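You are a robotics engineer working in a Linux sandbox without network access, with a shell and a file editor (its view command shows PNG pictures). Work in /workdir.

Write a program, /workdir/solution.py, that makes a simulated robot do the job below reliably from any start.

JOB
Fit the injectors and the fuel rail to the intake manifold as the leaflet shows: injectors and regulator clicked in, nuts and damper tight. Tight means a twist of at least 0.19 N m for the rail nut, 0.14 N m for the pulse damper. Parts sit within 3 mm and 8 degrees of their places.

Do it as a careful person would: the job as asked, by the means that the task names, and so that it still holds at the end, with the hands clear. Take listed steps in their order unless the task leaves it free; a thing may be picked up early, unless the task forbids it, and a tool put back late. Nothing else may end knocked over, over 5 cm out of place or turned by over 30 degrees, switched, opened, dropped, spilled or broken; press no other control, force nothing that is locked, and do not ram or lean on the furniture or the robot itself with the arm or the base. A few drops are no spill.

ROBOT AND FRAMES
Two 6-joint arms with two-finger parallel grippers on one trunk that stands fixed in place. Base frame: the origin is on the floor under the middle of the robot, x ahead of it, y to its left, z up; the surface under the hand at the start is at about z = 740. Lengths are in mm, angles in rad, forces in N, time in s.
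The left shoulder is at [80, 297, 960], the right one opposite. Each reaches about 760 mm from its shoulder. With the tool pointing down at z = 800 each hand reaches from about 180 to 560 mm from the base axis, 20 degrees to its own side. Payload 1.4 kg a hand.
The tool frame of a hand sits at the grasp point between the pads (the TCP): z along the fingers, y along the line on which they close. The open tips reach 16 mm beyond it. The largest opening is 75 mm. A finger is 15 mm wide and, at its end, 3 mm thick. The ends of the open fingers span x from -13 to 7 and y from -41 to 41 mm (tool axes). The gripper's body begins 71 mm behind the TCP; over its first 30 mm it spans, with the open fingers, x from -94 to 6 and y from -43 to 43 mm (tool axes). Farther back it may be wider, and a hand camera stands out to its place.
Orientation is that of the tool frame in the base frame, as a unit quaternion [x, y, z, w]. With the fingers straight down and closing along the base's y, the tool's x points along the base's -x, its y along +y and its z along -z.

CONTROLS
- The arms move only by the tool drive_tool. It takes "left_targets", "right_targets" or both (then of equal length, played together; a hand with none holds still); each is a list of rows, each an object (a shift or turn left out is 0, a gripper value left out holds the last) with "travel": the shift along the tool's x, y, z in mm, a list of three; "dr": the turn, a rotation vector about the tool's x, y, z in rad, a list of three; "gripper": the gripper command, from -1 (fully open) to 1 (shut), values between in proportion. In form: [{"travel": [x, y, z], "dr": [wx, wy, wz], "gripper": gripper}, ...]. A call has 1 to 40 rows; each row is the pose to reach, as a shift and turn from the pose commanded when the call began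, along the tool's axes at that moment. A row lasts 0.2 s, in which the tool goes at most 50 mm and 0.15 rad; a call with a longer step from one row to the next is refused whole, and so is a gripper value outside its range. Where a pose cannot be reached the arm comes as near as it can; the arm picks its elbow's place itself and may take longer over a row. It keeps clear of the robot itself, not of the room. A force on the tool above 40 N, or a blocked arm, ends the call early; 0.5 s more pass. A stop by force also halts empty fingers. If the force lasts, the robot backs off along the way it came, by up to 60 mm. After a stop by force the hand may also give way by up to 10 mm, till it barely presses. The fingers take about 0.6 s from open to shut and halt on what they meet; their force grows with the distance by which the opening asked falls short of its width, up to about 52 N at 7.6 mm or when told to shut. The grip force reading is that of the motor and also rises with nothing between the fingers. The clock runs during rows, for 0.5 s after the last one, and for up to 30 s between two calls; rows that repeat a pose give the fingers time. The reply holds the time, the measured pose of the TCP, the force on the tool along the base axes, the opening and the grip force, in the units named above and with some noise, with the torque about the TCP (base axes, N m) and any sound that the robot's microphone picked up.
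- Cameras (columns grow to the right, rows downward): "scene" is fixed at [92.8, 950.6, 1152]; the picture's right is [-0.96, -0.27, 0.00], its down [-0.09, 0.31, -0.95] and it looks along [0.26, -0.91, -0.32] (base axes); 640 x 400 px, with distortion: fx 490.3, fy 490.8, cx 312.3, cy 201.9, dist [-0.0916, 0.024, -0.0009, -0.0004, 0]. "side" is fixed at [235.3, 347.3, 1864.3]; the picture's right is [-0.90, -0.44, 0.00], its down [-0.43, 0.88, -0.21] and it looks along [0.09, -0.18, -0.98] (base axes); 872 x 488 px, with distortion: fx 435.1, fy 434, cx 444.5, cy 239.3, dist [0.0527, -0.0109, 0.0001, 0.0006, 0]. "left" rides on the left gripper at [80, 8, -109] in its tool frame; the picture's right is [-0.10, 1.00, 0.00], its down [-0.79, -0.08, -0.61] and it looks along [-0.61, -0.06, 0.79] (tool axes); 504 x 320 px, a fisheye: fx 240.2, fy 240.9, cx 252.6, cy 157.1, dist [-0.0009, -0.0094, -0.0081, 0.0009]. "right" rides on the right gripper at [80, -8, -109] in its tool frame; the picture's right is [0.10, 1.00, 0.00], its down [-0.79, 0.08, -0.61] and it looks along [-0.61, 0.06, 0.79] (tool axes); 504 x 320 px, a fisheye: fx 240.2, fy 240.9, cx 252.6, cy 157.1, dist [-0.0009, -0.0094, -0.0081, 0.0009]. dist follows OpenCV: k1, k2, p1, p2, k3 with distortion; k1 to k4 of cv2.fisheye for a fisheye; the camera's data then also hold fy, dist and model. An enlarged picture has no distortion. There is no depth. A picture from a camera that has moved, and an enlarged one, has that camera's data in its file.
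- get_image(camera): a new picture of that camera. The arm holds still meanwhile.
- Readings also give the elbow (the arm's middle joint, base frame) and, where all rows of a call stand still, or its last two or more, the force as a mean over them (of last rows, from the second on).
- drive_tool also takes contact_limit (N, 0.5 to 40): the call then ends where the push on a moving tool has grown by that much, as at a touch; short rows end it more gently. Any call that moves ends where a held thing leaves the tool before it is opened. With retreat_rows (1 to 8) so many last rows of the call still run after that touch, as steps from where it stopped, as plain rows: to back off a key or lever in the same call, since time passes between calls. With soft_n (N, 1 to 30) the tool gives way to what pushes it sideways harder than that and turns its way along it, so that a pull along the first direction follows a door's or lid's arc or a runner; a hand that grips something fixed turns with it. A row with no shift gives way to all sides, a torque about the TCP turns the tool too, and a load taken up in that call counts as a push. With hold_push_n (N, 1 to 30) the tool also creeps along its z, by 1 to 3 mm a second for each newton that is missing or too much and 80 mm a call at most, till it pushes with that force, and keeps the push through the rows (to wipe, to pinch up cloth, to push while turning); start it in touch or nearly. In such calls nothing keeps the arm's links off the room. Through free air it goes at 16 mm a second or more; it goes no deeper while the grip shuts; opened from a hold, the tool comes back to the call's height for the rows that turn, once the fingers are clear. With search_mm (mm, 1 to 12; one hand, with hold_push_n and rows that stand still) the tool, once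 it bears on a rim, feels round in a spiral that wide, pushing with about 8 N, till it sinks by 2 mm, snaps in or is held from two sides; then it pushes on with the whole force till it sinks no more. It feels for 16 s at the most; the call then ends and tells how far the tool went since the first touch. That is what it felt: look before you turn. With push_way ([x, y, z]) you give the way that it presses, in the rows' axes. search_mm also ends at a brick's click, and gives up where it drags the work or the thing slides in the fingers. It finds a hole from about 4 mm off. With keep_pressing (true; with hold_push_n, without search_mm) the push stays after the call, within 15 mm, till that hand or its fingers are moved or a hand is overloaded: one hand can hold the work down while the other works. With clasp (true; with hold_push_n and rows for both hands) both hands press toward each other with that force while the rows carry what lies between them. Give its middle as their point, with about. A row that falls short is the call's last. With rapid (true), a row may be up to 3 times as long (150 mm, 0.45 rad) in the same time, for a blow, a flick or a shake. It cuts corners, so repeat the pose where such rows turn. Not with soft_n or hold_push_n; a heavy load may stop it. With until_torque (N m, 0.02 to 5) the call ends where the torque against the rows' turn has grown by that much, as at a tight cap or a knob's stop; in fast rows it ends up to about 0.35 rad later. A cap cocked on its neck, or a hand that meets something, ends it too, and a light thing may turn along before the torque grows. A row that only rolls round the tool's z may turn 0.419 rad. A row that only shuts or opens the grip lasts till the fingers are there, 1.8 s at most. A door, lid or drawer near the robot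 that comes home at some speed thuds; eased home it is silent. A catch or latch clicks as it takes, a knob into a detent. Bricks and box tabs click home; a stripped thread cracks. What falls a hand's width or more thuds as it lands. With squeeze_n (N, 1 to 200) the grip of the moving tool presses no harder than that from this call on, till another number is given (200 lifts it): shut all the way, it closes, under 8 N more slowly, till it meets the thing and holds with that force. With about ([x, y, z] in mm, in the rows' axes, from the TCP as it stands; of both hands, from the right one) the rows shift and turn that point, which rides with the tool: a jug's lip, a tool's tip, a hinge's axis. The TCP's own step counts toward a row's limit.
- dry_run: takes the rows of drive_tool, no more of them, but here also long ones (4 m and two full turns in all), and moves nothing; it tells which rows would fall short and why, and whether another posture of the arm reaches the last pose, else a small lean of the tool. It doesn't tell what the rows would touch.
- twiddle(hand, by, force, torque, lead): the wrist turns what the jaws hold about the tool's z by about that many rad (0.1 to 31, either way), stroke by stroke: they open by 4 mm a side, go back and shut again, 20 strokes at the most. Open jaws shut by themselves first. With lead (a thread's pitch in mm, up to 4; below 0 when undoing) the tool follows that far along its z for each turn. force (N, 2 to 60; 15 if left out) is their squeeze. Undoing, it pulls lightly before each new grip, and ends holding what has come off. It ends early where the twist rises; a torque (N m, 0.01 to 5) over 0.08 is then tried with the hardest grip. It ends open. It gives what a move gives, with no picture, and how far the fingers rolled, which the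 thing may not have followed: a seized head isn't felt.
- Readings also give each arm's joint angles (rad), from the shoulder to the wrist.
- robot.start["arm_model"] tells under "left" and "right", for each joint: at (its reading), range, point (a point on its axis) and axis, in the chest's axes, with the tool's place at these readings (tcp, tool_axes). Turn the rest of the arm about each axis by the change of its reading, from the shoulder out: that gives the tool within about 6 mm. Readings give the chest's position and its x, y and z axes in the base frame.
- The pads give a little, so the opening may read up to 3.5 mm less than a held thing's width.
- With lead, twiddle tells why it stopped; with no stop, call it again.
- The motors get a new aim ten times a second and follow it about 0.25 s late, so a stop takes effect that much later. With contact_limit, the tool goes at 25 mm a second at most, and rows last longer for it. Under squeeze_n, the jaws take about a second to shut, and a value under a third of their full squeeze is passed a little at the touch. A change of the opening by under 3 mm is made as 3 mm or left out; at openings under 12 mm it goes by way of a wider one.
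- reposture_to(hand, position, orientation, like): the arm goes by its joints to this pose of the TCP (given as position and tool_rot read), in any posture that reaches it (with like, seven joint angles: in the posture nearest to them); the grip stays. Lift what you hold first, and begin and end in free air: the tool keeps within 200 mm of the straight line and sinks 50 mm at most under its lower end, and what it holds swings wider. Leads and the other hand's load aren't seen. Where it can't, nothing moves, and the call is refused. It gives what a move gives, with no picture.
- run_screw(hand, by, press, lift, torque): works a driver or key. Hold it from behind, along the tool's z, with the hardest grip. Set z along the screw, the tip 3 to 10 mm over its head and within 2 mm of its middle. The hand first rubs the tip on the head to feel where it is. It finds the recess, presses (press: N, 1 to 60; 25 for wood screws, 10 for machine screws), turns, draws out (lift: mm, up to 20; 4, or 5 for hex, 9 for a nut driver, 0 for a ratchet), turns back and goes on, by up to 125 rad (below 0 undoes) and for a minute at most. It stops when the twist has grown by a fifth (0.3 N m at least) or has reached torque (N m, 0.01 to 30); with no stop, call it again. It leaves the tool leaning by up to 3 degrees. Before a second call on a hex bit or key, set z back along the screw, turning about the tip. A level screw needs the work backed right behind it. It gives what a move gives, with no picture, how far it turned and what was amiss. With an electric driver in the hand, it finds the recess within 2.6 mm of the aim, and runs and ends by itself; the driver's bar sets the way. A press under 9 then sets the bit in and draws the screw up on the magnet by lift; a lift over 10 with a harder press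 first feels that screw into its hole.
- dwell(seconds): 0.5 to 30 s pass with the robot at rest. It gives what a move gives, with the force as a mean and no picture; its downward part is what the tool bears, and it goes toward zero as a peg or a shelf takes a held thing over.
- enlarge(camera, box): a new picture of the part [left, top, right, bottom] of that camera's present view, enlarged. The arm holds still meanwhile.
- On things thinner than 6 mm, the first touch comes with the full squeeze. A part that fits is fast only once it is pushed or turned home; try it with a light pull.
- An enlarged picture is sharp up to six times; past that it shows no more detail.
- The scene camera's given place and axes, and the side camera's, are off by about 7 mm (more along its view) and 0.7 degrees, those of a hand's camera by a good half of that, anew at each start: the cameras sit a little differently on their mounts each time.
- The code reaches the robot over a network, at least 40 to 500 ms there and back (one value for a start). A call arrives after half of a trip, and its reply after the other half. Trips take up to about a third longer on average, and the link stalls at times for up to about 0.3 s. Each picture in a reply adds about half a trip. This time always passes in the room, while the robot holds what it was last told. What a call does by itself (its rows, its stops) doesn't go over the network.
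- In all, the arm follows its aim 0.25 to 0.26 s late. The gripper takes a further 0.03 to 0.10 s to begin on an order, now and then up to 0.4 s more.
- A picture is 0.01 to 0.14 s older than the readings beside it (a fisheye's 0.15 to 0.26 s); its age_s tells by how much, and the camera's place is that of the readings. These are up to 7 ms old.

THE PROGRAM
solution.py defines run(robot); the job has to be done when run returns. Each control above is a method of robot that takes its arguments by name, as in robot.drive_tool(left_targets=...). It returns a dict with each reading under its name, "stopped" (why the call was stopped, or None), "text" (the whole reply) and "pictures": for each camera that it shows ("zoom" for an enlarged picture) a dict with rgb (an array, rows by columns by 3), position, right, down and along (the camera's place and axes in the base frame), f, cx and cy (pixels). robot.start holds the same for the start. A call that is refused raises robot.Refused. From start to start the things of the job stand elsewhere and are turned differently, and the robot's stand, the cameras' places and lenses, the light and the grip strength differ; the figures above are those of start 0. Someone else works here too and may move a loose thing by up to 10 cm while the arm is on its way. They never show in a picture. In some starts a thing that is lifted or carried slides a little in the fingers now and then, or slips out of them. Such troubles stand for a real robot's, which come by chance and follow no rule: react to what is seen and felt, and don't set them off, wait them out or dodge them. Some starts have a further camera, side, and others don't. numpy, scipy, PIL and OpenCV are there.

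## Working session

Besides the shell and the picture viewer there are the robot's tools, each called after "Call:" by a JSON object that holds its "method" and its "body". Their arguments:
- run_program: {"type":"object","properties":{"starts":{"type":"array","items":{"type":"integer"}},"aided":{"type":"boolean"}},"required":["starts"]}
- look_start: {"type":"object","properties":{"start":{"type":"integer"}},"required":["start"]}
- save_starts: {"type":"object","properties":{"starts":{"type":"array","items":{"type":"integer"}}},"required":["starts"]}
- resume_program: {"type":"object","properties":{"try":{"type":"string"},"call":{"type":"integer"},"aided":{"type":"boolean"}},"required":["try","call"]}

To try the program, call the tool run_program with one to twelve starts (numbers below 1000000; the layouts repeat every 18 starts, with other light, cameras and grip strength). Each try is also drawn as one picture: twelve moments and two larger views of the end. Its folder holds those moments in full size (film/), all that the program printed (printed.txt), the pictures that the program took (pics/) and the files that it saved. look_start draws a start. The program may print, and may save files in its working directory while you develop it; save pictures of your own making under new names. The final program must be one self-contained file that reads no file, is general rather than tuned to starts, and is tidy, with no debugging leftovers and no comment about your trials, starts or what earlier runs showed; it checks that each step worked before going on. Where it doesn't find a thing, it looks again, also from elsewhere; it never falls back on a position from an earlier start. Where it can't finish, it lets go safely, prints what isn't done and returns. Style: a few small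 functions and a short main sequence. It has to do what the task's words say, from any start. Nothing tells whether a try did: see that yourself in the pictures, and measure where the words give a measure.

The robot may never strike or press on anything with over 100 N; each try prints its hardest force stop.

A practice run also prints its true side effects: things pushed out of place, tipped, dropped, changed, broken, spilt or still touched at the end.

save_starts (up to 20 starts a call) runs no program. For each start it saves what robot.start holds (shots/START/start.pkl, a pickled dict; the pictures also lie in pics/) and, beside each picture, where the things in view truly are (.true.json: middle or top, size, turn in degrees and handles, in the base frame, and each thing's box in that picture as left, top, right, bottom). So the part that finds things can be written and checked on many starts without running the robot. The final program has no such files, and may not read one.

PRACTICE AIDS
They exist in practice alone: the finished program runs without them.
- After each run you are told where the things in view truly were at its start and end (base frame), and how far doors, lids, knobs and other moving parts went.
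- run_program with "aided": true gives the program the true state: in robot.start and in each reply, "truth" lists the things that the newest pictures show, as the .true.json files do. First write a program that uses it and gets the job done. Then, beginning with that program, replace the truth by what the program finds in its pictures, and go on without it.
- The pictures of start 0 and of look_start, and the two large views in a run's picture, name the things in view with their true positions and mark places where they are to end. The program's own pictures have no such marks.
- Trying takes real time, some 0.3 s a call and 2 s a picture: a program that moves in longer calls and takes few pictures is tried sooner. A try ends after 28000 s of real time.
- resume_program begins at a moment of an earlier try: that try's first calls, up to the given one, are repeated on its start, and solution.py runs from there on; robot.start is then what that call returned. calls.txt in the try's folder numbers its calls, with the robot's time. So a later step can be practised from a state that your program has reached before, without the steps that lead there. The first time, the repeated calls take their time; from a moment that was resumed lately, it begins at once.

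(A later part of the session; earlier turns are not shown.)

```bash
cd /workdir && cat src/c_view.py src/d_arm.py
```

```text
# ---------------------------------------------------------------- pictures

# An edge of a strongly coloured part shows that colour on one side: these weigh red, green and blue for it.
PAINTS = {"orange": [0.85, -0.3, -0.55], "green": [-0.85, 1.4, -0.55], "red": [1.0, -0.9, -0.1]}


class View:
    """A picture with its lens and the camera's pose (x right, y down, z along the view)."""

    def __init__(self, picture):
        self.rgb = np.ascontiguousarray(picture["rgb"])
        self.model = picture.get("model", "pinhole")
        self.dist = np.asarray(picture.get("dist", np.zeros(5)), float)
        self.focal = np.array([picture["f"], picture.get("fy", picture["f"])], float)
        self.centre = np.array([picture["cx"], picture["cy"]], float)
        self.size = np.array(self.rgb.shape[1::-1])
        self.given = frame(picture["position"], picture["along"], np.asarray(picture["right"], float))
        self.at = self.given
        self.smooth = cv2.GaussianBlur(np.log(self.rgb.astype(np.float32) + 12), (0, 0), 0.8)

    def pixels(self, local):
        """Where points given in the camera's frame show."""
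        k, flat, z = self.dist, local[..., :2], local[..., 2:]
        r = np.maximum(norm(flat, axis=-1, keepdims=True), 1e-9)
        if self.model == "fisheye":
            a = np.minimum(np.arctan2(r, z), 1.45)
            return flat / r * a * np.polyval([k[3], k[2], k[1], k[0], 1], a * a) * self.focal + self.centre
        flat = flat / np.maximum(z, 0.2 * r)
        r2 = np.minimum((flat ** 2).sum(-1, keepdims=True), 2.0)
        skew = 2 * flat * (flat @ k[[3, 2]])[..., None] + r2 * k[[3, 2]]
        return (flat * (1 + k[0] * r2 + k[1] * r2 ** 2) + skew) * self.focal + self.centre

    def project(self, points):
        return self.pixels(apply(inverse(self.at), points))

    def rays(self, pixels):
        flat = (np.asarray(pixels, float).reshape(-1, 1, 2) - self.centre) / self.focal
        if self.model == "fisheye":
            flat = cv2.fisheye.undistortPoints(flat, np.eye(3), self.dist)
        else:
            flat = cv2.undistortPoints(flat, np.eye(3), self.dist)
        return unit(np.c_[flat[:, 0], np.ones(len(flat))]) @ self.at[:3, :3].T

    def on_level(self, pixels, z):
        rays = self.rays(pixels)
        return self.at[:3, 3] + rays * ((z - self.at[2, 3]) / np.minimum(rays[:, 2:], -1e-3))

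    def inside(self, pixels, margin=0):
        ok = ((pixels >= margin) & (pixels <= self.size - 1 - margin)).all(-1)
        if self.model == "fisheye":
            ok &= norm(pixels - self.centre, axis=-1) < 0.485 * self.size[0] - margin
        return ok


def sample(image, pixels):
    p = pixels.astype(np.float32)
    return cv2.remap(image, p[..., 0], p[..., 1], cv2.INTER_LINEAR, borderMode=cv2.BORDER_REPLICATE)


class Outline:
    """The edges of a shape that a view shows, as points. The shape's pose is given in the camera's frame."""

    def __init__(self, view, shape, local, screens=(), step=None):
        self.view, self.shape, self.eye = view, shape, inverse(local)[:3, 3]
        parts = [solid.outline(self.eye, step or np.clip(shape.reach / 40, 0.7, 2.5)) for solid in shape]
        points, tangents = (np.vstack([part[i] for part in parts]) for i in (0, 1))
        index = np.flatnonzero(view.inside(view.pixels(apply(local, points)), 3))
        for screen, at in [(shape, local), *screens]:
            if len(index):
                back = inverse(at)
                index = index[~screen.hides(apply(back @ local, points[index]), back[:3, 3])]
        self.points, self.tangents = points[index], tangents[index]
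        self.paint = np.repeat([PAINTS.get(solid.colour, 0 * X) for solid in shape], [len(part[0]) for part in parts], 0)[index]
        self.scale = view.focal[0] / norm(self.points - self.eye, axis=1)
        self.place(local)

    def holds_for(self, local):
        return angle(inverse(local)[:3, 3] - self.shape.middle, self.eye - self.shape.middle) < 0.03

    def place(self, local):
        self.origin = self.view.pixels(apply(local, self.points))
        self.along = unit(self.view.pixels(apply(local, self.points + 0.1 * self.tangents)) - self.origin)
        self.normal = self.along[:, ::-1] * [1, -1]

    def moved(self, local):
        return ((self.view.pixels(apply(local, self.points)) - self.origin) * self.normal).sum(-1)

    def search(self, span):
        """For each point, the picture's edges within a span: their offsets and strengths, and how sharply to aim."""
        if not len(self.points):
            return np.zeros((0, 4)), np.zeros((0, 4)), np.zeros(0)
        span = np.clip(span * np.median(self.scale), 3, 60)
        steps = np.arange(-int(span) - 2, int(span) + 3)
        line = self.origin[:, None] + steps[None, :, None] * self.normal[:, None]
        profile = sum(sample(self.view.smooth, line + k * self.along[:, None]) for k in (-1.5, 0, 1.5)) / 3
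        slope = norm(profile[:, 2:] - profile[:, :-2], axis=-1) * self.view.inside(line[:, 1:-1], 1)
        before, here, after = slope[:, :-2], slope[:, 1:-1], slope[:, 2:]
        tinge = ndimage.maximum_filter1d(((profile - self.view.arm.grey) * self.paint[:, None]).sum(-1), 7)[:, 2:-2]
        painted = np.where(self.paint.any(1)[:, None], np.clip(tinge / 0.2 - 0.5, 0.05, 1), 1)
        peaks = np.where((here > before) & (here >= after), here * painted, 0)
        exact = steps[2:-2] + 0.5 * (before - after) / np.minimum(before - 2 * here + after, -1e-6)
        best = np.argsort(-peaks, axis=1)[:, :4]
        peaks = np.take_along_axis(peaks, best, 1)
        strength = peaks ** 2 / (peaks ** 2 + 0.15 ** 2) * np.sqrt(peaks / (peaks[:, :1] + 1e-6))
        return np.take_along_axis(exact, best, 1) * (peaks > 0), strength, np.full(len(peaks), max(span / 5.5, 0.75))


def fit(place, spread, spans, start=None):
    """Adjusts numbers, which are zero give or take their spread, till shapes lie on the pictures' edges.

    place(numbers) lists (view, shape, its pose in the camera's frame, what may hide it). Edges are sought
    within each of the spans in turn. Returns the numbers, their covariance and the outlines, each with
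    the sureness of its points.
    """
    spread, eye = np.asarray(spread, float), np.eye(len(spread))
    x, outlines = np.zeros(len(spread)) if start is None else start / spread, itertools.repeat(None)
    for span in spans:
        items = place(x * spread)
        outlines = [old if old and old.holds_for(item[2]) else Outline(*item) for old, item in zip(outlines, items)]
        for outline, item in zip(outlines, items):
            outline.place(item[2])
        offset, strength, sharp = (np.concatenate(column) for column in zip(*[o.search(span) for o in outlines]))
        varied = np.array([[item[2] for item in place((x + e) * spread)] for e in eye * 1e-3])
        slope = np.hstack([outline.moved(varied[:, i]) for i, outline in enumerate(outlines)]).T * 1e3
        play, move = 0.2 * np.concatenate([outline.scale for outline in outlines]), np.zeros(len(x))
        for width in np.geomspace(2.6, 1, 10)[:, None] * sharp:
            gap = offset - (slope @ move)[:, None]
            share = strength * np.exp(-0.5 * (gap / width[:, None]) ** 2)
            sure = share.sum(1) / (share.sum(1) + 0.15)
            weight = 0.5 * sure / (width ** 2 + play ** 2)
            stiffness = slope.T @ (slope * weight[:, None]) + eye
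            move += np.linalg.solve(stiffness, slope.T @ (weight * (share * gap).sum(1) / (share.sum(1) + 1e-9)) - x - move)
        x = x + move
    for outline, part in zip(outlines, np.split(sure, np.cumsum([len(outline.points) for outline in outlines]))):
        outline.sure = part
    return x * spread, np.linalg.inv(stiffness) * np.outer(spread, spread), outlines


# ---------------------------------------------------------------- arms

LINKS, BEND, TCP = np.array([264.0, 252.2, 73.7]), 0.2404, np.array([43.0, 0, 167.0])
LOW = np.array([-2.5, -1.536, 0.035, -1.536, -1.536, -2.059])
HIGH = np.array([2.5, 2.059, 3.054, 1.536, 1.536, 2.059])
# An arm's lasting errors (its shoulder's pose, its joints' zeros, its hand's pose), and those that change as it moves.
ERRORS = np.r_[[12] * 3, [0.02] * 3, [0.015] * 3, [0.06] * 3, [1.5] * 3, [0.007] * 3]
WANDER = np.r_[[1.3] * 3, [0.005] * 3]
STIFFNESS, FLEX = np.array([300e3, 370e3, 370e3, 11e3, 11e3, 11e3]), 0.22


class Trouble(Exception):
    """A step has not worked out."""


class Lost(Trouble):
    """A thing has to be laid down, if it is held, and looked for anew."""

    def __init__(self, thing, why="is not where it was"):
        super().__init__(f"the {thing.kind.name} {why}")
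        self.thing = thing


def chain(q):
    """The joints' places and the tool's pose, from the shoulder's axis, at the joint angles q."""
    yaw, slopes = turns(Z, q[..., 0]), np.cumsum(q[..., 1:4], -1) - [0, BEND, 0]
    steps = np.stack([np.sin(slopes), 0 * slopes, np.cos(slopes)], -1) * LINKS[:, None]
    points = (np.cumsum(steps, -2) + 20 * X) @ np.swapaxes(yaw, -1, -2)
    rot = yaw @ turns(Y, slopes[..., 2]) @ turns(X, q[..., 4]) @ turns(Z, q[..., 5])
    return points, pose(points[..., 2, :] + rot @ TCP, rot)


def joint_angles(tool):
    """The angles that bring the tool there; the arm is straight where that is too far."""
    wrist = tool[..., :3, 3] - tool[..., :3, :3] @ TCP
    yaw = np.arctan2(wrist[..., 1], wrist[..., 0])
    rot = turns(Z, -yaw) @ tool[..., :3, :3]
    slope = wrap(np.arctan2(rot[..., 0, 2], rot[..., 2, 2]) - 2.3) + 2.3
    out = np.hypot(wrist[..., 0], wrist[..., 1]) - 20 - LINKS[2] * np.sin(slope)
    up = wrist[..., 2] - LINKS[2] * np.cos(slope)
    elbow = np.arccos(np.clip((out ** 2 + up ** 2 - LINKS[0] ** 2 - LINKS[1] ** 2) / (2 * LINKS[0] * LINKS[1]), -1, 1))
    shoulder = np.arctan2(out, up) - np.arctan2(LINKS[1] * np.sin(elbow), LINKS[0] + LINKS[1] * np.cos(elbow))
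    return np.stack([yaw, shoulder, elbow + BEND, slope - shoulder - elbow - BEND,
                     np.arcsin(np.clip(-rot[..., 1, 2], -1, 1)), np.arctan2(rot[..., 1, 0], rot[..., 1, 1])], -1)


def leeway(q):
    """How far the joints are from their stops, and the arm from being straight."""
    straight = (q[..., 2] - BEND - 0.15) / 2
    return np.minimum(np.minimum(np.minimum(q - LOW, HIGH - q).min(-1), straight), 1.3 - np.abs(q[..., 4]))


class Arm:
    """An arm with its camera. It learns how its true pose differs from the readings."""

    def __init__(self, robot, side, things):
        self.robot, self.side, self.things, self.sign = robot, side, things, 1 if side == "left" else -1
        self.shoulder = pose([60, 300 * self.sign, 960])
        self.error, self.doubt, self.wander = np.zeros(len(ERRORS)), np.diag(ERRORS ** 2), np.zeros(6)
        self.other, self.load, self.grey, self.mishaps = None, None, np.zeros(3), []
        self.shut, self.sounds = False, []
        self.note(robot.start)
        self.whole = View(robot.start["pictures"][side])
        self.mount = self.given_mount = inverse(self.read) @ self.whole.given

    def note(self, reply):
        self.reply, self.gap = reply, reply[self.side + "_finger_gap"]
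        self.force, self.moment = (np.array(reply[self.side + key]) for key in ("_force", "_moment"))
        self.set_read(pose(reply[self.side + "_position"], Rotation.from_quat(reply[self.side + "_tool_rot"]).as_matrix()))
        self.sounds += [(sound, self.at[:3, 3]) for line in re.findall("heard:.*", reply["text"])
                        for sound in re.findall("snap|pop", line)]
        return reply

    def set_read(self, read):
        self.read, self.q = read, joint_angles(inverse(self.shoulder) @ read)
        self.at = self.tool(self.q)

    def base(self):
        return nudged(self.shoulder, self.error[:6])

    def tool(self, q, error=None):
        """The tool's true pose where the joints read q."""
        e = self.error if error is None else error
        return nudged(nudged(self.shoulder, e[:6]) @ chain(q + e[6:12])[1], e[12:] + self.wander)

    def angles(self, tools):
        """What the joints read where the tool truly has these poses."""
        hand = nudged(np.eye(4), self.error[12:] + self.wander)
        return joint_angles(inverse(self.base()) @ tools @ inverse(hand)) - self.error[6:12]

    def slope(self):
        """How the camera's pose changes with each error."""
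        here = self.at @ self.mount
        return np.array([difference(here, self.tool(self.q, self.error + e) @ self.mount) / e.sum()
                         for e in np.diag(ERRORS * 1e-3)]).T

    def root(self):
        """The camera's pose is off by this matrix times standard numbers."""
        slope = self.slope()
        return 1.5 * np.linalg.cholesky(slope @ self.doubt @ slope.T + np.diag(WANDER ** 2))

    def learn(self, camera, doubt):
        """Takes in a measured pose of the camera. What the lasting errors leave open holds only nearby."""
        before, noise, self.wander = self.error, doubt + np.diag(WANDER ** 2), np.zeros(6)
        for _ in range(3):
            self.at = self.tool(self.q)
            slope = self.slope()
            gain = self.doubt @ slope.T @ np.linalg.inv(slope @ self.doubt @ slope.T + noise)
            self.error = before + gain @ (difference(self.at @ self.mount, camera) + slope @ (self.error - before))
        self.doubt = self.doubt - gain @ slope @ self.doubt + np.diag((0.005 * ERRORS) ** 2)
        for _ in range(2):
            self.wander = self.wander + difference(self.tool(self.q), camera @ inverse(self.mount))
        self.at = self.tool(self.q)

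    def forget(self, q):
        """Lets the error that holds only nearby fade for a move to the angles q."""
        self.wander = self.wander * np.exp(-(norm(q - self.q) / 0.7) ** 2)
        self.at = self.tool(self.q)

    def drive(self, path, **options):
        """Plays the joint angles of a path as rows; tells whether the call was stopped."""
        steps = difference(self.read, self.shoulder @ chain(np.asarray(path))[1])
        rows = [dict(travel=step[:3].tolist(), dr=step[3:].tolist()) for step in steps]
        try:
            return self.note(self.robot.drive_tool(**{self.side + "_targets": rows}, **options))["stopped"]
        except self.robot.Refused as refusal:
            raise Trouble(f"a move of the {self.side} arm was refused: {refusal}") from None

    def follow(self, path, pace=1.0):
        """Goes through a dense path of joint angles in free air."""
        reads = self.shoulder @ chain(path)[1]
        steps = difference(reads[:-1], reads[1:])
        rows = np.r_[0, np.cumsum(np.maximum(norm(steps[:, :3], axis=1) / 38, norm(steps[:, 3:], axis=1) / 0.115))] / pace
        marks = np.linspace(0, max(rows[-1] - 0.2, 0), int(rows[-1]) + 2)[1:]
        marks = np.r_[marks, rows[-1]] if rows[-1] > 0.4 else rows[-1:]
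        path = np.transpose([np.interp(marks, rows, column) for column in path.T])
        for chunk in np.array_split(path, len(path) // 20 + 1):
            before = norm(self.force)
            if self.drive(chunk) or norm(self.force) > max(before, 24):
                raise Trouble(f"the {self.side} arm was stopped on its way")
            if "out of reach" in self.reply["text"] and norm(self.at[:3, 3] - self.tool(chunk[-1])[:3, 3]) > 15:
                raise Trouble(f"the {self.side} arm falls short")

    def line(self, target):
        step = difference(self.at, target)
        return self.angles(np.array([nudged(self.at, step * s) for s in np.linspace(0, 1, 12)]))

    def slide(self, target, pace=1.0, within=None):
        """Goes straight to a pose, then corrects till it is within so many mm, or gives way if it touches something."""
        self.follow(self.line(target), pace)
        if within:
            self.settle(target, within)

    def settle(self, target, within):
        for _ in range(4):
            miss = difference(self.at, target)
            if norm(self.force) > 12:
                return self.follow(self.line(shifted(self.at, unit(self.force) * 2)))
            if norm(miss[:3]) < within and norm(miss[3:]) < within / 60:
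                return
            self.follow(self.line(target))

    def push(self, force, seconds=1.0):
        """Creeps straight down, or up for a force under zero, by about a mm a second for each newton that is missing."""
        rows, way = [{}] * int(np.clip(seconds * 5, 2, 40)), -np.sign(force) * self.at[2, :3]
        self.note(self.robot.drive_tool(**{self.side + "_targets": rows}, hold_push_n=abs(force), push_way=way.tolist()))

    def press(self, point, force):
        """Presses straight down at a point for a moment.

        Each soft joint is aimed as far beyond its place as it gives way under that force.
        """
        local = apply(inverse(self.at), point)
        levers = np.array([apply(self.tool(self.q + e), local)[2] - point[2] for e in np.eye(6) * 1e-4]) * 1e4
        beyond = self.angles(shifted(self.at, -Z * FLEX * force)) - self.q - force * levers / STIFFNESS
        self.drive(self.q + np.outer(np.interp(range(1, 18), [0, 8, 12, 17], [0, 1, 1, 0]), beyond))

    def clicked(self):
        """Whether the last that was heard is the snap of a part going in."""
        return bool(self.sounds) and self.sounds[-1][0] == "snap"

    def jaws(self, gap, squeeze=200):
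        rows, self.shut = [dict(gripper=float(np.clip(1 - gap / 37.5, -1, 1)))], not gap
        self.note(self.robot.drive_tool(**{self.side + "_targets": rows}, squeeze_n=squeeze))

    def rest(self, seconds=0.5):
        self.note(self.robot.dwell(seconds=seconds))

    def picture(self, point=None, size=None):
        """The camera's whole picture, or the enlarged part that is size mm wide at a point."""
        if point is None:
            view = self.whole = View(self.robot.get_image(camera=self.side)["pictures"][self.side])
        else:
            local = apply(inverse(self.at @ self.mount), point)
            half = np.clip(self.whole.focal[0] * size / 2 / norm(local), 42, 150)
            middle = np.clip(self.whole.pixels(local), half, self.whole.size - half)
            box = np.r_[middle - half, middle + half].round().astype(int).tolist()
            view = View(self.robot.enlarge(camera=self.side, box=box)["pictures"]["zoom"])
        self.set_read(view.given @ inverse(self.given_mount))
        view.at, view.arm = self.at @ self.mount, self
        view.hand = [(fingers(round(self.gap)), inverse(self.mount))]
        return view
```

```bash
cd /workdir && cat src/e_routes.py src/f_sight.py src/g_find.py
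```

```text
# ---------------------------------------------------------------- keeping clear of things

def margin(points):
    """The room that the hand needs at points in its frame: the more, the farther from the fingertips."""
    return np.clip(0.06 * norm(points - PINCH, axis=-1) - 1, 0, 9)


@functools.lru_cache(maxsize=None)
def hand_skin():
    """Points on the shut hand, the room that each needs, and how each moves with the gap."""
    jaws = np.vstack([Shape(*fingers(0)[:2]).skin(6), Shape(*fingers(0)[2:6]).skin(15)])
    points = np.vstack([jaws, Shape(fingers(0)[6], *HAND_BODY).skin(22)])
    return points, margin(points), np.sign(points) * Y / 2 * (np.arange(len(points)) < len(jaws))[:, None]


def hand_points(gap):
    points, needs, travel = hand_skin()
    return points + travel * gap, needs


def arm_solids(arm, q, gap):
    """The arm as a list of shapes with their poses; its links include the room that the robot keeps round them."""
    joints = np.vstack([[0, 0, -90], chain(q + arm.error[6:12])[0]])
    links = Shape(*[Tube(-45, norm(b - a) + 45, 70, at=frame(a, b - a, Y + 0.1)) for a, b in zip(joints, joints[1:])])
    return [(links, arm.base()), (HAND_BODY, arm.tool(q)), (fingers(round(gap)), arm.tool(q))]


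def obstacles(arm, but=None, other=True):
    """What the arm must keep clear of, as shapes with their poses."""
    out = [(thing.shape, thing.at) for thing in arm.things if thing is not but and thing.arm is not arm]
    out.append((STAND, arm.base() @ inverse(arm.shoulder)))
    return out + (arm_solids(arm.other, arm.other.q, arm.other.gap) if other else [])


def clearance(points, needs, solids, limit=25.0, floor=TABLE):
    """For each set of points, the least room to spare; up to a limit."""
    room = np.minimum((points[..., 2] - floor - needs).min(-1), limit)
    needs = np.broadcast_to(needs, points.shape[1])
    middle = points.mean(1)
    reach = (norm(points - middle[:, None], axis=-1) + needs).max(1)
    for shape, at in solids:
        back = inverse(at)
        outside = norm(np.maximum(np.abs(apply(back, middle) - shape.middle) - shape.high + shape.middle, 0), axis=1)
        near = np.flatnonzero((outside < reach + limit) & (room > -3))
        if len(near):
            local = apply(back, points[near].reshape(-1, 3))
            spare = np.maximum(shape.low - local, local - shape.high).max(1) - np.tile(needs, len(near))
            close = spare < np.repeat(room[near], len(needs))
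            spare[close] = shape.distance(local[close], limit + needs.max()) - np.tile(needs, len(near))[close]
            room[near] = np.minimum(room[near], spare.reshape(len(near), -1).min(1))
    return room


def room_for(arm, q, gap, solids, load=None):
    """The clearance of the arm, and of what it holds, at each of many joint angles."""
    if len(q) > 400:
        return np.concatenate([room_for(arm, part, gap, solids, load) for part in np.array_split(q, len(q) // 200)])
    joints, tools = chain(q + arm.error[6:12])
    tools = arm.base() @ tools @ nudged(np.eye(4), arm.error[12:] + arm.wander)
    hand, needs = hand_points(gap)
    if load:
        hand, needs = np.vstack([hand, apply(load.hold, load.kind.skin)]), np.r_[needs, np.zeros(len(load.kind.skin))]
    links = np.concatenate([joints[:, :1] + np.linspace(0, 1, 7)[:, None] * (joints[:, 1:2] - joints[:, :1]),
                            joints[:, 2:]], 1)
    tips = apply(inverse(tools), np.vstack([apply(at, shape.tips) for shape, at in solids] + [0 * Z]))
    spare = Shape(*fingers(round(gap)), *HAND_BODY).distance(tips.reshape(-1, 3), 38).reshape(len(q), -1) - TIP - margin(tips)
    return np.min([spare.min(1), clearance(apply(tools, hand), needs, solids),
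                   clearance(apply(arm.base(), links), 42.0, solids)], 0)


def reachable(q):
    return np.clip(q, LOW + 0.08 + np.eye(6)[2] * 0.36, HIGH - 0.08)


def home(arm):
    return pose([270, 390 * arm.sign, 1010], turn(Z * 0.4 * arm.sign) @ DOWN @ turn(-Y * 0.1))


def detours(arm, target):
    """Lists of joint angles to pass on the way to a pose, the shortest first."""
    def raised(tool, lift):
        return reachable(arm.angles(shifted(tool, Z * lift)))

    yield []
    for lift in (25, 60, 110, 180):
        level = max(arm.at[2, 3], target[2, 3]) + lift
        ends = [raised(tool, level - tool[2, 3]) for tool in (arm.at, target)]
        yield from (ends[:1], ends[1:], ends, [raised(arm.at, lift), raised(target, lift)])
    yield [raised(arm.at, 60), arm.angles(home(arm)), raised(target, 60)]
    chance = np.random.default_rng(0)
    for _ in range(60):
        backs = [raised(tool @ pose(-Z * chance.uniform(0, 60)), chance.uniform(0, 120)) for tool in (arm.at, target)]
        yield [backs[0], reachable((backs[0] + backs[1]) / 2 + chance.normal(0, 0.35, 6)), backs[1]]


def route(arm, target):
    """A dense path of joint angles to a pose that keeps clear of everything, if there is one."""
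    solids, best = obstacles(arm), (-8, None)
    for stops in detours(arm, target):
        stops = [arm.q, *stops, arm.angles(target)]
        path = np.vstack([arm.q] + [np.linspace(a, b, int(norm(b - a) / 0.04) + 3)[1:] for a, b in zip(stops, stops[1:])])
        room = room_for(arm, path, arm.gap, solids, arm.load)
        gone = np.r_[0, np.cumsum(norm(np.diff(chain(path)[1][:, :3, 3], axis=0), axis=1))]
        wanted = np.minimum(np.minimum(room[0] + 0.15 * gone, room[-1] + 0.15 * (gone[-1] - gone)) - 2, 18)
        best = max(best, ((room - wanted).min(), path), key=lambda pair: pair[0])
        if best[0] >= 0:
            break
    return best[1]


def move(arm, target):
    arm.forget(arm.angles(target))
    path = route(arm, target)
    if path is None:
        raise Trouble(f"the {arm.side} arm finds no free way")
    arm.follow(path)


def park(arm):
    if norm(arm.at[:3, 3] - home(arm)[:3, 3]) > 30:
        move(arm, home(arm))


def unseen(arm, points, eye, but=None):
    """Which of the points are hidden from the eye."""
    return np.any([shape.hides(apply(inverse(at), points), apply(inverse(at), eye))
                   for shape, at in obstacles(arm, but)], axis=0)


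def vantages(arm, point, distance, slope, tried, but):
    """Poses from which the arm's camera sees the point well, and from another side than those tried."""
    yaw, fall, away = grid(np.arange(-2.2, 2.3, 0.2), np.arange(0.35, 1.6, 0.12), distance * np.array([1, 1.3, 1.7, 2.2])).T
    rays = np.c_[np.cos(fall) * np.cos(yaw), np.cos(fall) * np.sin(yaw), -np.sin(fall)]
    rots = turns(Z, yaw) @ DOWN @ turns(Y, fall - 1.26)
    eyes = point - rays * away[:, None]
    tools = pose(eyes - rots @ arm.mount[:3, 3], rots)
    q = arm.angles(tools)
    cost = np.abs(fall - slope) + 2 * np.log(away / distance) + 0.2 * np.abs(q[:, 4:]).sum(1) + 0.1 * norm(q - arm.q, axis=1)
    for eye in tried:
        cost += 2 * (rays @ unit(point - eye)) ** 4
    order = np.array([i for i in np.argsort(cost) if leeway(q[i]) > 0.08][:300], int)
    if len(order):
        order = order[room_for(arm, q[order], arm.gap, obstacles(arm), arm.load) > 20][:60]
    hidden = [unseen(arm, point + grid([-8, 0, 8], [-8, 0, 8], [-4, 6]), eyes[i], but).mean() for i in order]
    return tools[order[np.argsort(cost[order] + 5 * np.array(hidden))]]


def go_and_see(arm, point, distance, slope, tried=(), but=None):
    """Takes the arm's camera to where it sees the point; tells whether it could."""
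    for target in vantages(arm, point, distance, slope, tried, but)[:15:3]:
        if route(arm, target) is not None:
            move(arm, target)
            return True
    return False


# ---------------------------------------------------------------- finding things

@functools.lru_cache(maxsize=3)
def edge_maps(view, blur):
    """For each of eight directions, how much more of an edge across it each pixel is than its surroundings."""
    dx, dy = (cv2.Sobel(view.smooth, cv2.CV_32F, *order) / 4 for order in ((1, 0), (0, 1)))
    xx, xy, yy = ((a * b).sum(-1) for a, b in ((dx, dx), (dx, dy), (dy, dy)))
    maps = []
    for a in np.arange(8) * np.pi / 8:
        share = (xx * np.cos(a) ** 2 + xy * np.sin(2 * a) + yy * np.sin(a) ** 2) / (xx + yy + 1e-9)
        edge = (share ** 3 * (xx + yy) / (xx + yy + 0.04)).astype(np.float32)
        maps.append(cv2.GaussianBlur(edge, (0, 0), blur) - cv2.blur(edge, (41, 41)))
    return np.array(maps)


def screens_for(view, but):
    """What may hide a thing in a view, with poses in the camera's frame."""
    back = inverse(view.at)
    others = [(thing.shape, back @ thing.at) for thing in view.arm.things if thing is not but]
    other_hand = view.arm.other
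    return view.hand + others + [(shape, back @ other_hand.at) for shape in (fingers(round(other_hand.gap)), HAND_BODY)]


def edge_scores(view, maps, outline, pixels):
    """How well an outline lies on edges, for many places in the picture of its points."""
    bins = np.round(np.arctan2(outline.normal[:, 1], outline.normal[:, 0]) * 8 / np.pi).astype(int) % 8
    whole = np.clip(pixels.round().astype(int), 0, view.size - 1)
    return (maps[bins, whole[..., 1], whole[..., 0]] * view.inside(pixels)).sum(-1) / (len(bins) + 5)


def sureness(outlines):
    sure = np.concatenate([outline.sure for outline in outlines])
    return sure.sum() / (len(sure) + 8)


def first_sight(view, manifold, reach):
    """The sureness, pose and doubt of a camera, when both it and the manifold's place are hardly known."""
    maps, guesses, fits = edge_maps(view, 2.2), [], []
    shifts = grid(np.arange(-reach, reach, 4.5), np.arange(-1.4 * reach, 1.4 * reach, 4.5), [0])
    for yaw in np.arange(-0.24, 0.25, 0.04):
        at = manifold.at @ upright([0, 0, 0], yaw)
        outline = Outline(view, manifold.shape, inverse(view.at) @ at, step=14)
        scores = edge_scores(view, maps, outline, view.project(apply(at, outline.points) + shifts[:, None]))
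        guesses += [(scores[i], shifted(at, shifts[i])) for i in np.argsort(-scores)[:60]]
    for _, at in apart(guesses, 25)[:8]:
        camera = manifold.at @ inverse(at) @ view.at
        swings = [difference(camera, turned(camera, axis * 1e-3, manifold.middle)) * 70 for axis in np.eye(3)]
        root = np.transpose([*np.eye(6)[:3] * 12, *swings])
        numbers, doubt, outlines = fit(
            lambda x: [(view, manifold.shape, inverse(nudged(camera, root @ x)) @ manifold.at, view.hand)],
            np.ones(6), [22, 16, 10, 5])
        fits.append((sureness(outlines), nudged(camera, root @ numbers), root @ doubt @ root.T))
    return max(fits, key=lambda found: found[0])


def apart(guesses, gap):
    """The best guesses (score, pose), without those that lie near a better one."""
    kept = []
    for score, at in sorted(guesses, key=lambda guess: -guess[0]):
        if all(norm(at[:3, 3] - other[:3, 3]) + 40 * norm(at[:3, :3] - other[:3, :3]) > gap for _, other in kept):
            kept.append((score, at))
    return kept


def play_of(thing, spread=None):
    """The axes, in a thing's frame, along and about which its pose is in doubt, and by how much."""
    if not thing.arm:
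        return pose(thing.shape.middle), spread or [0.8, 0.8, 0.5, 0.002, 0.025, 0.004]
    tool, spine = inverse(thing.hold), thing.kind.spine[:3, 2]
    axes = frame(apply(tool, PINCH), spine, np.cross(tool[:3, 1], spine))
    return axes, [3, 1, 5, 0.01, 0.05, 0.004] if thing.kind is RAIL else [2, 1, 2, 0.02, 0.06, 0.04]


def measure(views, thing=None, spread=None, good=0.52):
    """Fits the cameras, and a thing, to the manifold and to what is fitted to it, all at once. Tells how well.

    It starts anew from elsewhere, some times, till the fit is good.
    """
    arms, things = list(dict.fromkeys(view.arm for view in views)), views[0].arm.things
    free = [other for other in things if other is thing or other.fitted and other.kind is RAIL]
    shown = [things[0], *free] + [other for other in things if other.fitted and other.kind is INJECTOR and other not in free]
    roots, plays = [arm.root() for arm in arms], [play_of(other, spread if other is thing else None) for other in free]
    screens = {(view, other): screens_for(view, other) for view in views for other in shown}

    def poses(x):
        steps = iter(x.reshape(-1, 6))
        at = {arm: nudged(arm.at @ arm.mount, root @ next(steps)) for arm, root in zip(arms, roots)}
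        for other, (axes, _) in zip(free, plays):
            base = other.seat if other.fitted else other.rest
            base = at[other.arm] @ inverse(other.arm.mount) @ other.hold if other.arm else base
            at[other] = base @ nudged(axes, next(steps)) @ inverse(axes)
        return at

    def placed(x):
        at = poses(x)
        backs = {arm: inverse(at[arm]) for arm in arms}
        return [(view, other.shape, backs[view.arm] @ at.get(other, other.rest), screens[view, other])
                for view in views for other in shown]

    def attempt(spans, start=None):
        numbers, doubt, outlines = fit(placed, spread, spans, start)
        groups = [[o for o in outlines if o.view.arm is arm and o.shape is not (thing and thing.shape)] for arm in arms]
        groups += [outlines[shown.index(thing)::len(shown)]] if thing else []
        return [sureness(group) for group in groups], numbers, doubt

    spread, wide = np.concatenate([np.ones(6 * len(arms))] + [play for _, play in plays]), [9, 5, 2.5, 1.2]
    things_still = np.where(np.arange(len(spread)) < 6 * len(arms), 1, 0.02)
    found = [attempt([1.5, 1.2], fit(placed, spread * things_still, wide[:3])[0]), attempt(wide)]
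    for count, start in enumerate([*np.random.default_rng(0).normal(0, spread, (8, len(spread))), None]):
        sure, numbers, doubt = max(found, key=lambda one: min(one[0]) + one[0][-1])
        if start is None or min(sure) > 0.52 and sure[-1] > good:
            break
        found.append(attempt(wide[1:], numbers + start * (things_still < 1)) if count % 2 else attempt(wide, start))
    if min(sure) > 0.38:
        at = poses(numbers)
        for i, (arm, root) in enumerate(zip(arms, roots)):
            arm.learn(at[arm], root @ doubt[6 * i:6 * i + 6, 6 * i:6 * i + 6] @ root.T)
        for other in free:
            other.rest, other.hold = at[other], inverse(other.arm.at) @ at[other] if other.arm else None
        for view in views:
            view.at = at[view.arm]
    return min(sure)


def twist_of(views, thing):
    """By how much a thing is turned about its axis from its known pose, going by the part that sticks out of it."""
    stub, yaws, scores = Shape(thing.shape[-1]), np.arange(-30, 31) * 0.02, 0
    for view in (view for view in views if view.model != "fisheye"):
        local, maps = inverse(view.at) @ thing.at, edge_maps(view, 1.5)
        screens = screens_for(view, thing) + [(Shape(*thing.shape[:-1]), local)]
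        outlines = [Outline(view, stub, local @ upright(0 * Z, yaw), screens, 1.5) for yaw in yaws]
        scores = scores + np.array([edge_scores(view, maps, outline, outline.origin) for outline in outlines])
    return yaws[np.argmax(scores)] if np.ndim(scores) else 0.0


def pictures(arm, points, size):
    """A whole picture, and enlarged ones of those points that the camera can see."""
    arm.rest()
    whole = arm.picture()
    return [whole] + [arm.picture(point, size) for point in np.array(points)[in_sight(whole, points)]]


def fit_mount(arm):
    """Learns from the fingers' outlines how the camera sits on the hand."""
    views = []
    for gap in (22, 75):
        arm.jaws(gap)
        arm.rest()
        views.append((arm.picture(apply(arm.at, [-8, 0, 0]), 125), fingers(round(arm.gap, 1))))
    mount = arm.mount
    numbers, _, outlines = fit(lambda x: [(view, shape, inverse(nudged(mount, x)), [], 1.0) for view, shape in views],
                               [3] * 3 + [0.005] * 3, [8, 4, 1.8, 1])
    if sureness(outlines) > 0.4:
        arm.mount = nudged(mount, numbers)


# ---------------------------------------------------------------- finding loose things

# Each colour's ranges of hue, saturation and brightness, measured from the manifold's grey.
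COLOURS = {"green": (135, 161, 0.33, 9, -9, 9), "red": (-8, 20, 0.4, 9, -9, 9), "orange": (25, 44, 0.48, 9, -9, 9),
           "wood": (43, 72, 0.2, 0.75, -9, 9), "gold": (63, 110, 0.5, 1.3, -9, 9), "yellow": (70, 95, 1.1, 9, -9, 9),
           "black": (-180, 180, 0, 0.35, -9, -0.9), "dark": (-180, 180, 0, 0.35, -9, -0.55),
           "white": (-180, 180, 0, 0.15, 0.05, 9)}
BASES = (MANIFOLD, SEAL_BOARD, FITTINGS_BOARD, RAIL_REST)


def open_pixels(view):
    """Which pixels the hand does not cover."""
    mask, (shape, local) = np.ones(view.rgb.shape[:2], np.float32), view.hand[0]
    for solid in shape:
        cv2.fillConvexPoly(mask, cv2.convexHull(view.pixels(apply(local, solid.corners)).astype(np.int32)), 0)
    return mask


@functools.lru_cache(maxsize=8)
def coloured(view, colour):
    r, g, b = np.moveaxis(view.smooth - view.arm.grey, -1, 0)
    values = np.degrees(np.arctan2(g - b, r - g)), np.hypot(g - b, r - g), (r + g + b) / 3
    ranges = np.reshape(COLOURS[colour], (3, 2))
    return open_pixels(view) * np.all([(v >= low) & (v <= high) for v, (low, high) in zip(values, ranges)], axis=0)


def in_sight(view, points):
    pixels = view.project(points)
    return view.inside(pixels, 2) & (sample(open_pixels(view), pixels[None])[0] > 0.5)


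def first_hit(things, starts, rays):
    """Where rays that run downward meet the table or what stands on it as a base."""
    heights = np.arange(TABLE + 75, TABLE - 0.5, -1.0)
    points = starts[..., None, :] + rays[..., None, :] * ((heights - starts[..., 2:]) / rays[..., 2:])[..., None]
    hit = points[..., 2] <= TABLE
    for thing in things:
        if thing.kind in BASES:
            hit |= (thing.shape.distance(apply(inverse(thing.at), points.reshape(-1, 3)), 1) <= 0).reshape(hit.shape)
    return points[np.arange(len(points)), hit.argmax(-1)]


def ground(things, points):
    return first_hit(things, np.reshape(points, (-1, 3)), -Z)[:, 2]


def spots(view, kind, count=6):
    """The likeliest places of a thing of this kind, by its colour, that no known thing explains."""
    things, eye = view.arm.things, view.at[:3, 3]
    middle = view.rays(view.size * [0.5, 0.2 if view.model == "fisheye" else 0.5])[0]
    size = view.focal[0] * min(kind.paint.std(0).max() * 0.7, 30) * max(-middle[2], 0.3) / (eye[2] - TABLE)
    share = cv2.GaussianBlur(coloured(view, kind.colour), (0, 0), size)
    tops = (share == ndimage.maximum_filter(share, int(3 * size) + 3)) & (share > 0.08)
    pixels = np.argwhere(tops)[np.argsort(-share[tops])][:80, ::-1]
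    rays = view.rays(np.vstack([view.centre, pixels]))[1:]
    rays = rays[view.inside(pixels, 2) & (rays[:, 2] < -0.3)]
    hits = first_hit(things, eye, rays)
    places = hits + rays * apply(kind.rests[0], kind.paint)[:, 2].mean() / rays[:, 2:]
    free = (np.abs(apply(inverse(things[0].at), places)[:, :2] - [115, 0]) < [325, 650]).all(1)
    for thing in things:
        local = [apply(inverse(thing.at), points) for points in (places, hits)]
        if thing.kind.colour == kind.colour:
            free &= ~thing.shape.hides(local[1], apply(inverse(thing.at), eye)) & (thing.shape.distance(local[1], 10) > 3)
        if thing.kind not in BASES:
            free &= thing.shape.distance(local[0], 10) > 2
    return places[free][:count]


def grain_of(kind):
    return float(np.clip(kind.shape.reach / 24, 0.9, 6))


def scan(view, kind, place, rests, yaws=(-np.pi, np.pi)):
    """Guesses (score, pose) of how a thing of the kind rests with its coloured part near a place."""
    grain, scale = grain_of(kind), view.focal[0] / norm(place - view.at[:3, 3])
    edges = edge_maps(view, round(max(grain * scale * 0.8, 1) * 2) / 2)
    colour = cv2.GaussianBlur(coloured(view, kind.colour), (0, 0), max(grain * scale * 0.5, 0.7))
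    shifts, painted = grid(*[np.arange(-10, 11) * grain] * 2), []
    level = np.median(ground(view.arm.things, place + grid([-4, 0, 4], [-4, 0, 4], [0])))

    def pixels(points):
        here = view.project(points)
        return here + np.tensordot(shifts, [view.project(points + axis) - here for axis in (X, Y)], 1)

    for rest in rests:
        twins = max(1, sum(rest[2, :3] @ twin[:3, :3] @ rest[2, :3] > 0.999 for twin in kind.twins))
        step = 2.5 * grain / kind.shape.reach if twins < 12 else 7
        for yaw in np.arange(yaws[0], min(yaws[1], yaws[0] + 2 * np.pi / twins), step):
            at = upright(Z * level, yaw) @ rest
            at = shifted(at, (place - apply(at, kind.paint).mean(0)) * [1, 1, 0])
            painted.append((sample(colour, pixels(apply(at, kind.paint))).mean(1), at))
    enough, guesses = 0.7 * max(shares.max() for shares, _ in painted), []
    for shares, at in painted:
        if shares.max() >= enough:
            outline = Outline(view, kind.shape, inverse(view.at) @ at, step=2.2 * grain)
            scores = edge_scores(view, edges, outline, pixels(apply(at, outline.points))) + 0.15 * shares
            guesses.append((scores.max(), shifted(at, np.r_[shifts[scores.argmax()], 0])))
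    return apart(guesses, 8 * grain)


def refine(views, thing, spread, spans, axes=None, play=1.5):
    """Fits a thing's pose, which is in doubt by a spread along and about some axes. Returns its quality and pose.

    Pictures taken from elsewhere than the first may each be off by some play.
    """
    shape, at, middle = thing.shape, thing.at, thing.middle
    axes = pose(middle) if axes is None else axes
    screens = [screens_for(view, thing) for view in views]
    apart_from_first = [norm(view.at[:3, 3] - views[0].at[:3, 3]) > 5 for view in views]

    def moved(x):
        return nudged(axes, x[:6]) @ inverse(axes) @ at

    def placed(x):
        offsets = iter(x[6:].reshape(-1, 3))
        return [(view, shape, inverse(view.at) @ shifted(moved(x), next(offsets) if off else 0), hiding)
                for view, off, hiding in zip(views, apart_from_first, screens)]

    numbers, _, outlines = fit(placed, np.r_[spread, [play] * 3 * sum(apart_from_first)], spans)
    return sureness(outlines) * min(1, 0.5 + tint(views, thing, moved(numbers))), moved(numbers)


def tint(views, thing, at):
    """The share of a thing's coloured part that shows its colour."""
    points, shares = apply(at, thing.kind.paint), []
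    for view in views:
        seen, others = in_sight(view, points), [(other.shape, other.at) for other in view.arm.things if other is not thing]
        for shape, place in others + [(shape, at) for shape in thing.kind.unpainted]:
            seen &= ~shape.hides(*[apply(inverse(place), p) for p in (points, view.at[:3, 3])])
        shares += list(sample(coloured(view, thing.kind.colour), view.project(points)[None])[0][seen])
    return sum(shares) / (len(shares) + 3)


def identify(views, kind, guesses, known=(0, None)):
    """The best quality and pose that a thing of the kind has, of some guesses and one that is known."""
    grain, slack = grain_of(kind), 0.25 if kind in (INJECTOR, REGULATOR) else 0.06 if kind is RAIL else 0.012
    spread, found = [3 * grain, 3 * grain, 2 + 20 * slack, slack, slack, 0.2], [known]
    for _, at in guesses:
        points = apply(at, kind.skin)
        best = sorted(views, key=lambda view: -in_sight(view, points).mean() / norm(view.at[:3, 3] - at[:3, 3]))[:4]
        found.append(refine(best, Thing(kind, at), spread, [3 * grain, 1.8 * grain, 0.7 * grain]))
    return max(found, key=lambda pair: pair[0])


def find_large(views, kind):
    """The best quality and pose of a large thing, from whole pictures."""
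    seeds = [(view, place) for view in views for place in spots(view, kind, 2)]
    ring = kind.shape.reach * 0.8 * spun(12)[:, :3, 0]
    seeds.sort(key=lambda seed: seed[0].rays(seed[0].project(seed[1]))[0, 2] - in_sight(seed[0], seed[1] + ring).mean())
    chosen = []
    for view, place in seeds:
        if sum(norm(place - other) < 100 for _, other in chosen) < 2:
            chosen.append((view, place))
    guesses = [guess for view, place in chosen[:6] for guess in scan(view, kind, place, kind.rests)[:2]]
    return identify(views, kind, guesses + [(0, shifted(views[0].arm.things[0].at, Z * (RAIL_SEAT + 5)))] * (kind is RAIL))


def find_leaflet(views, manifold):
    places = apply(manifold.at, grid([280, 380], [-180, -60, 60, 180], [140]))
    best = sorted(views, key=lambda view: -in_sight(view, places - [70, 0, 130]).sum())[:2]
    guesses = [guess for view in best for place in places for guess in scan(view, LEAFLET, place, LEAFLET.rests, (-0.5, 0.5))]
    return identify(views, LEAFLET, apart(guesses, 40)[:6])
```

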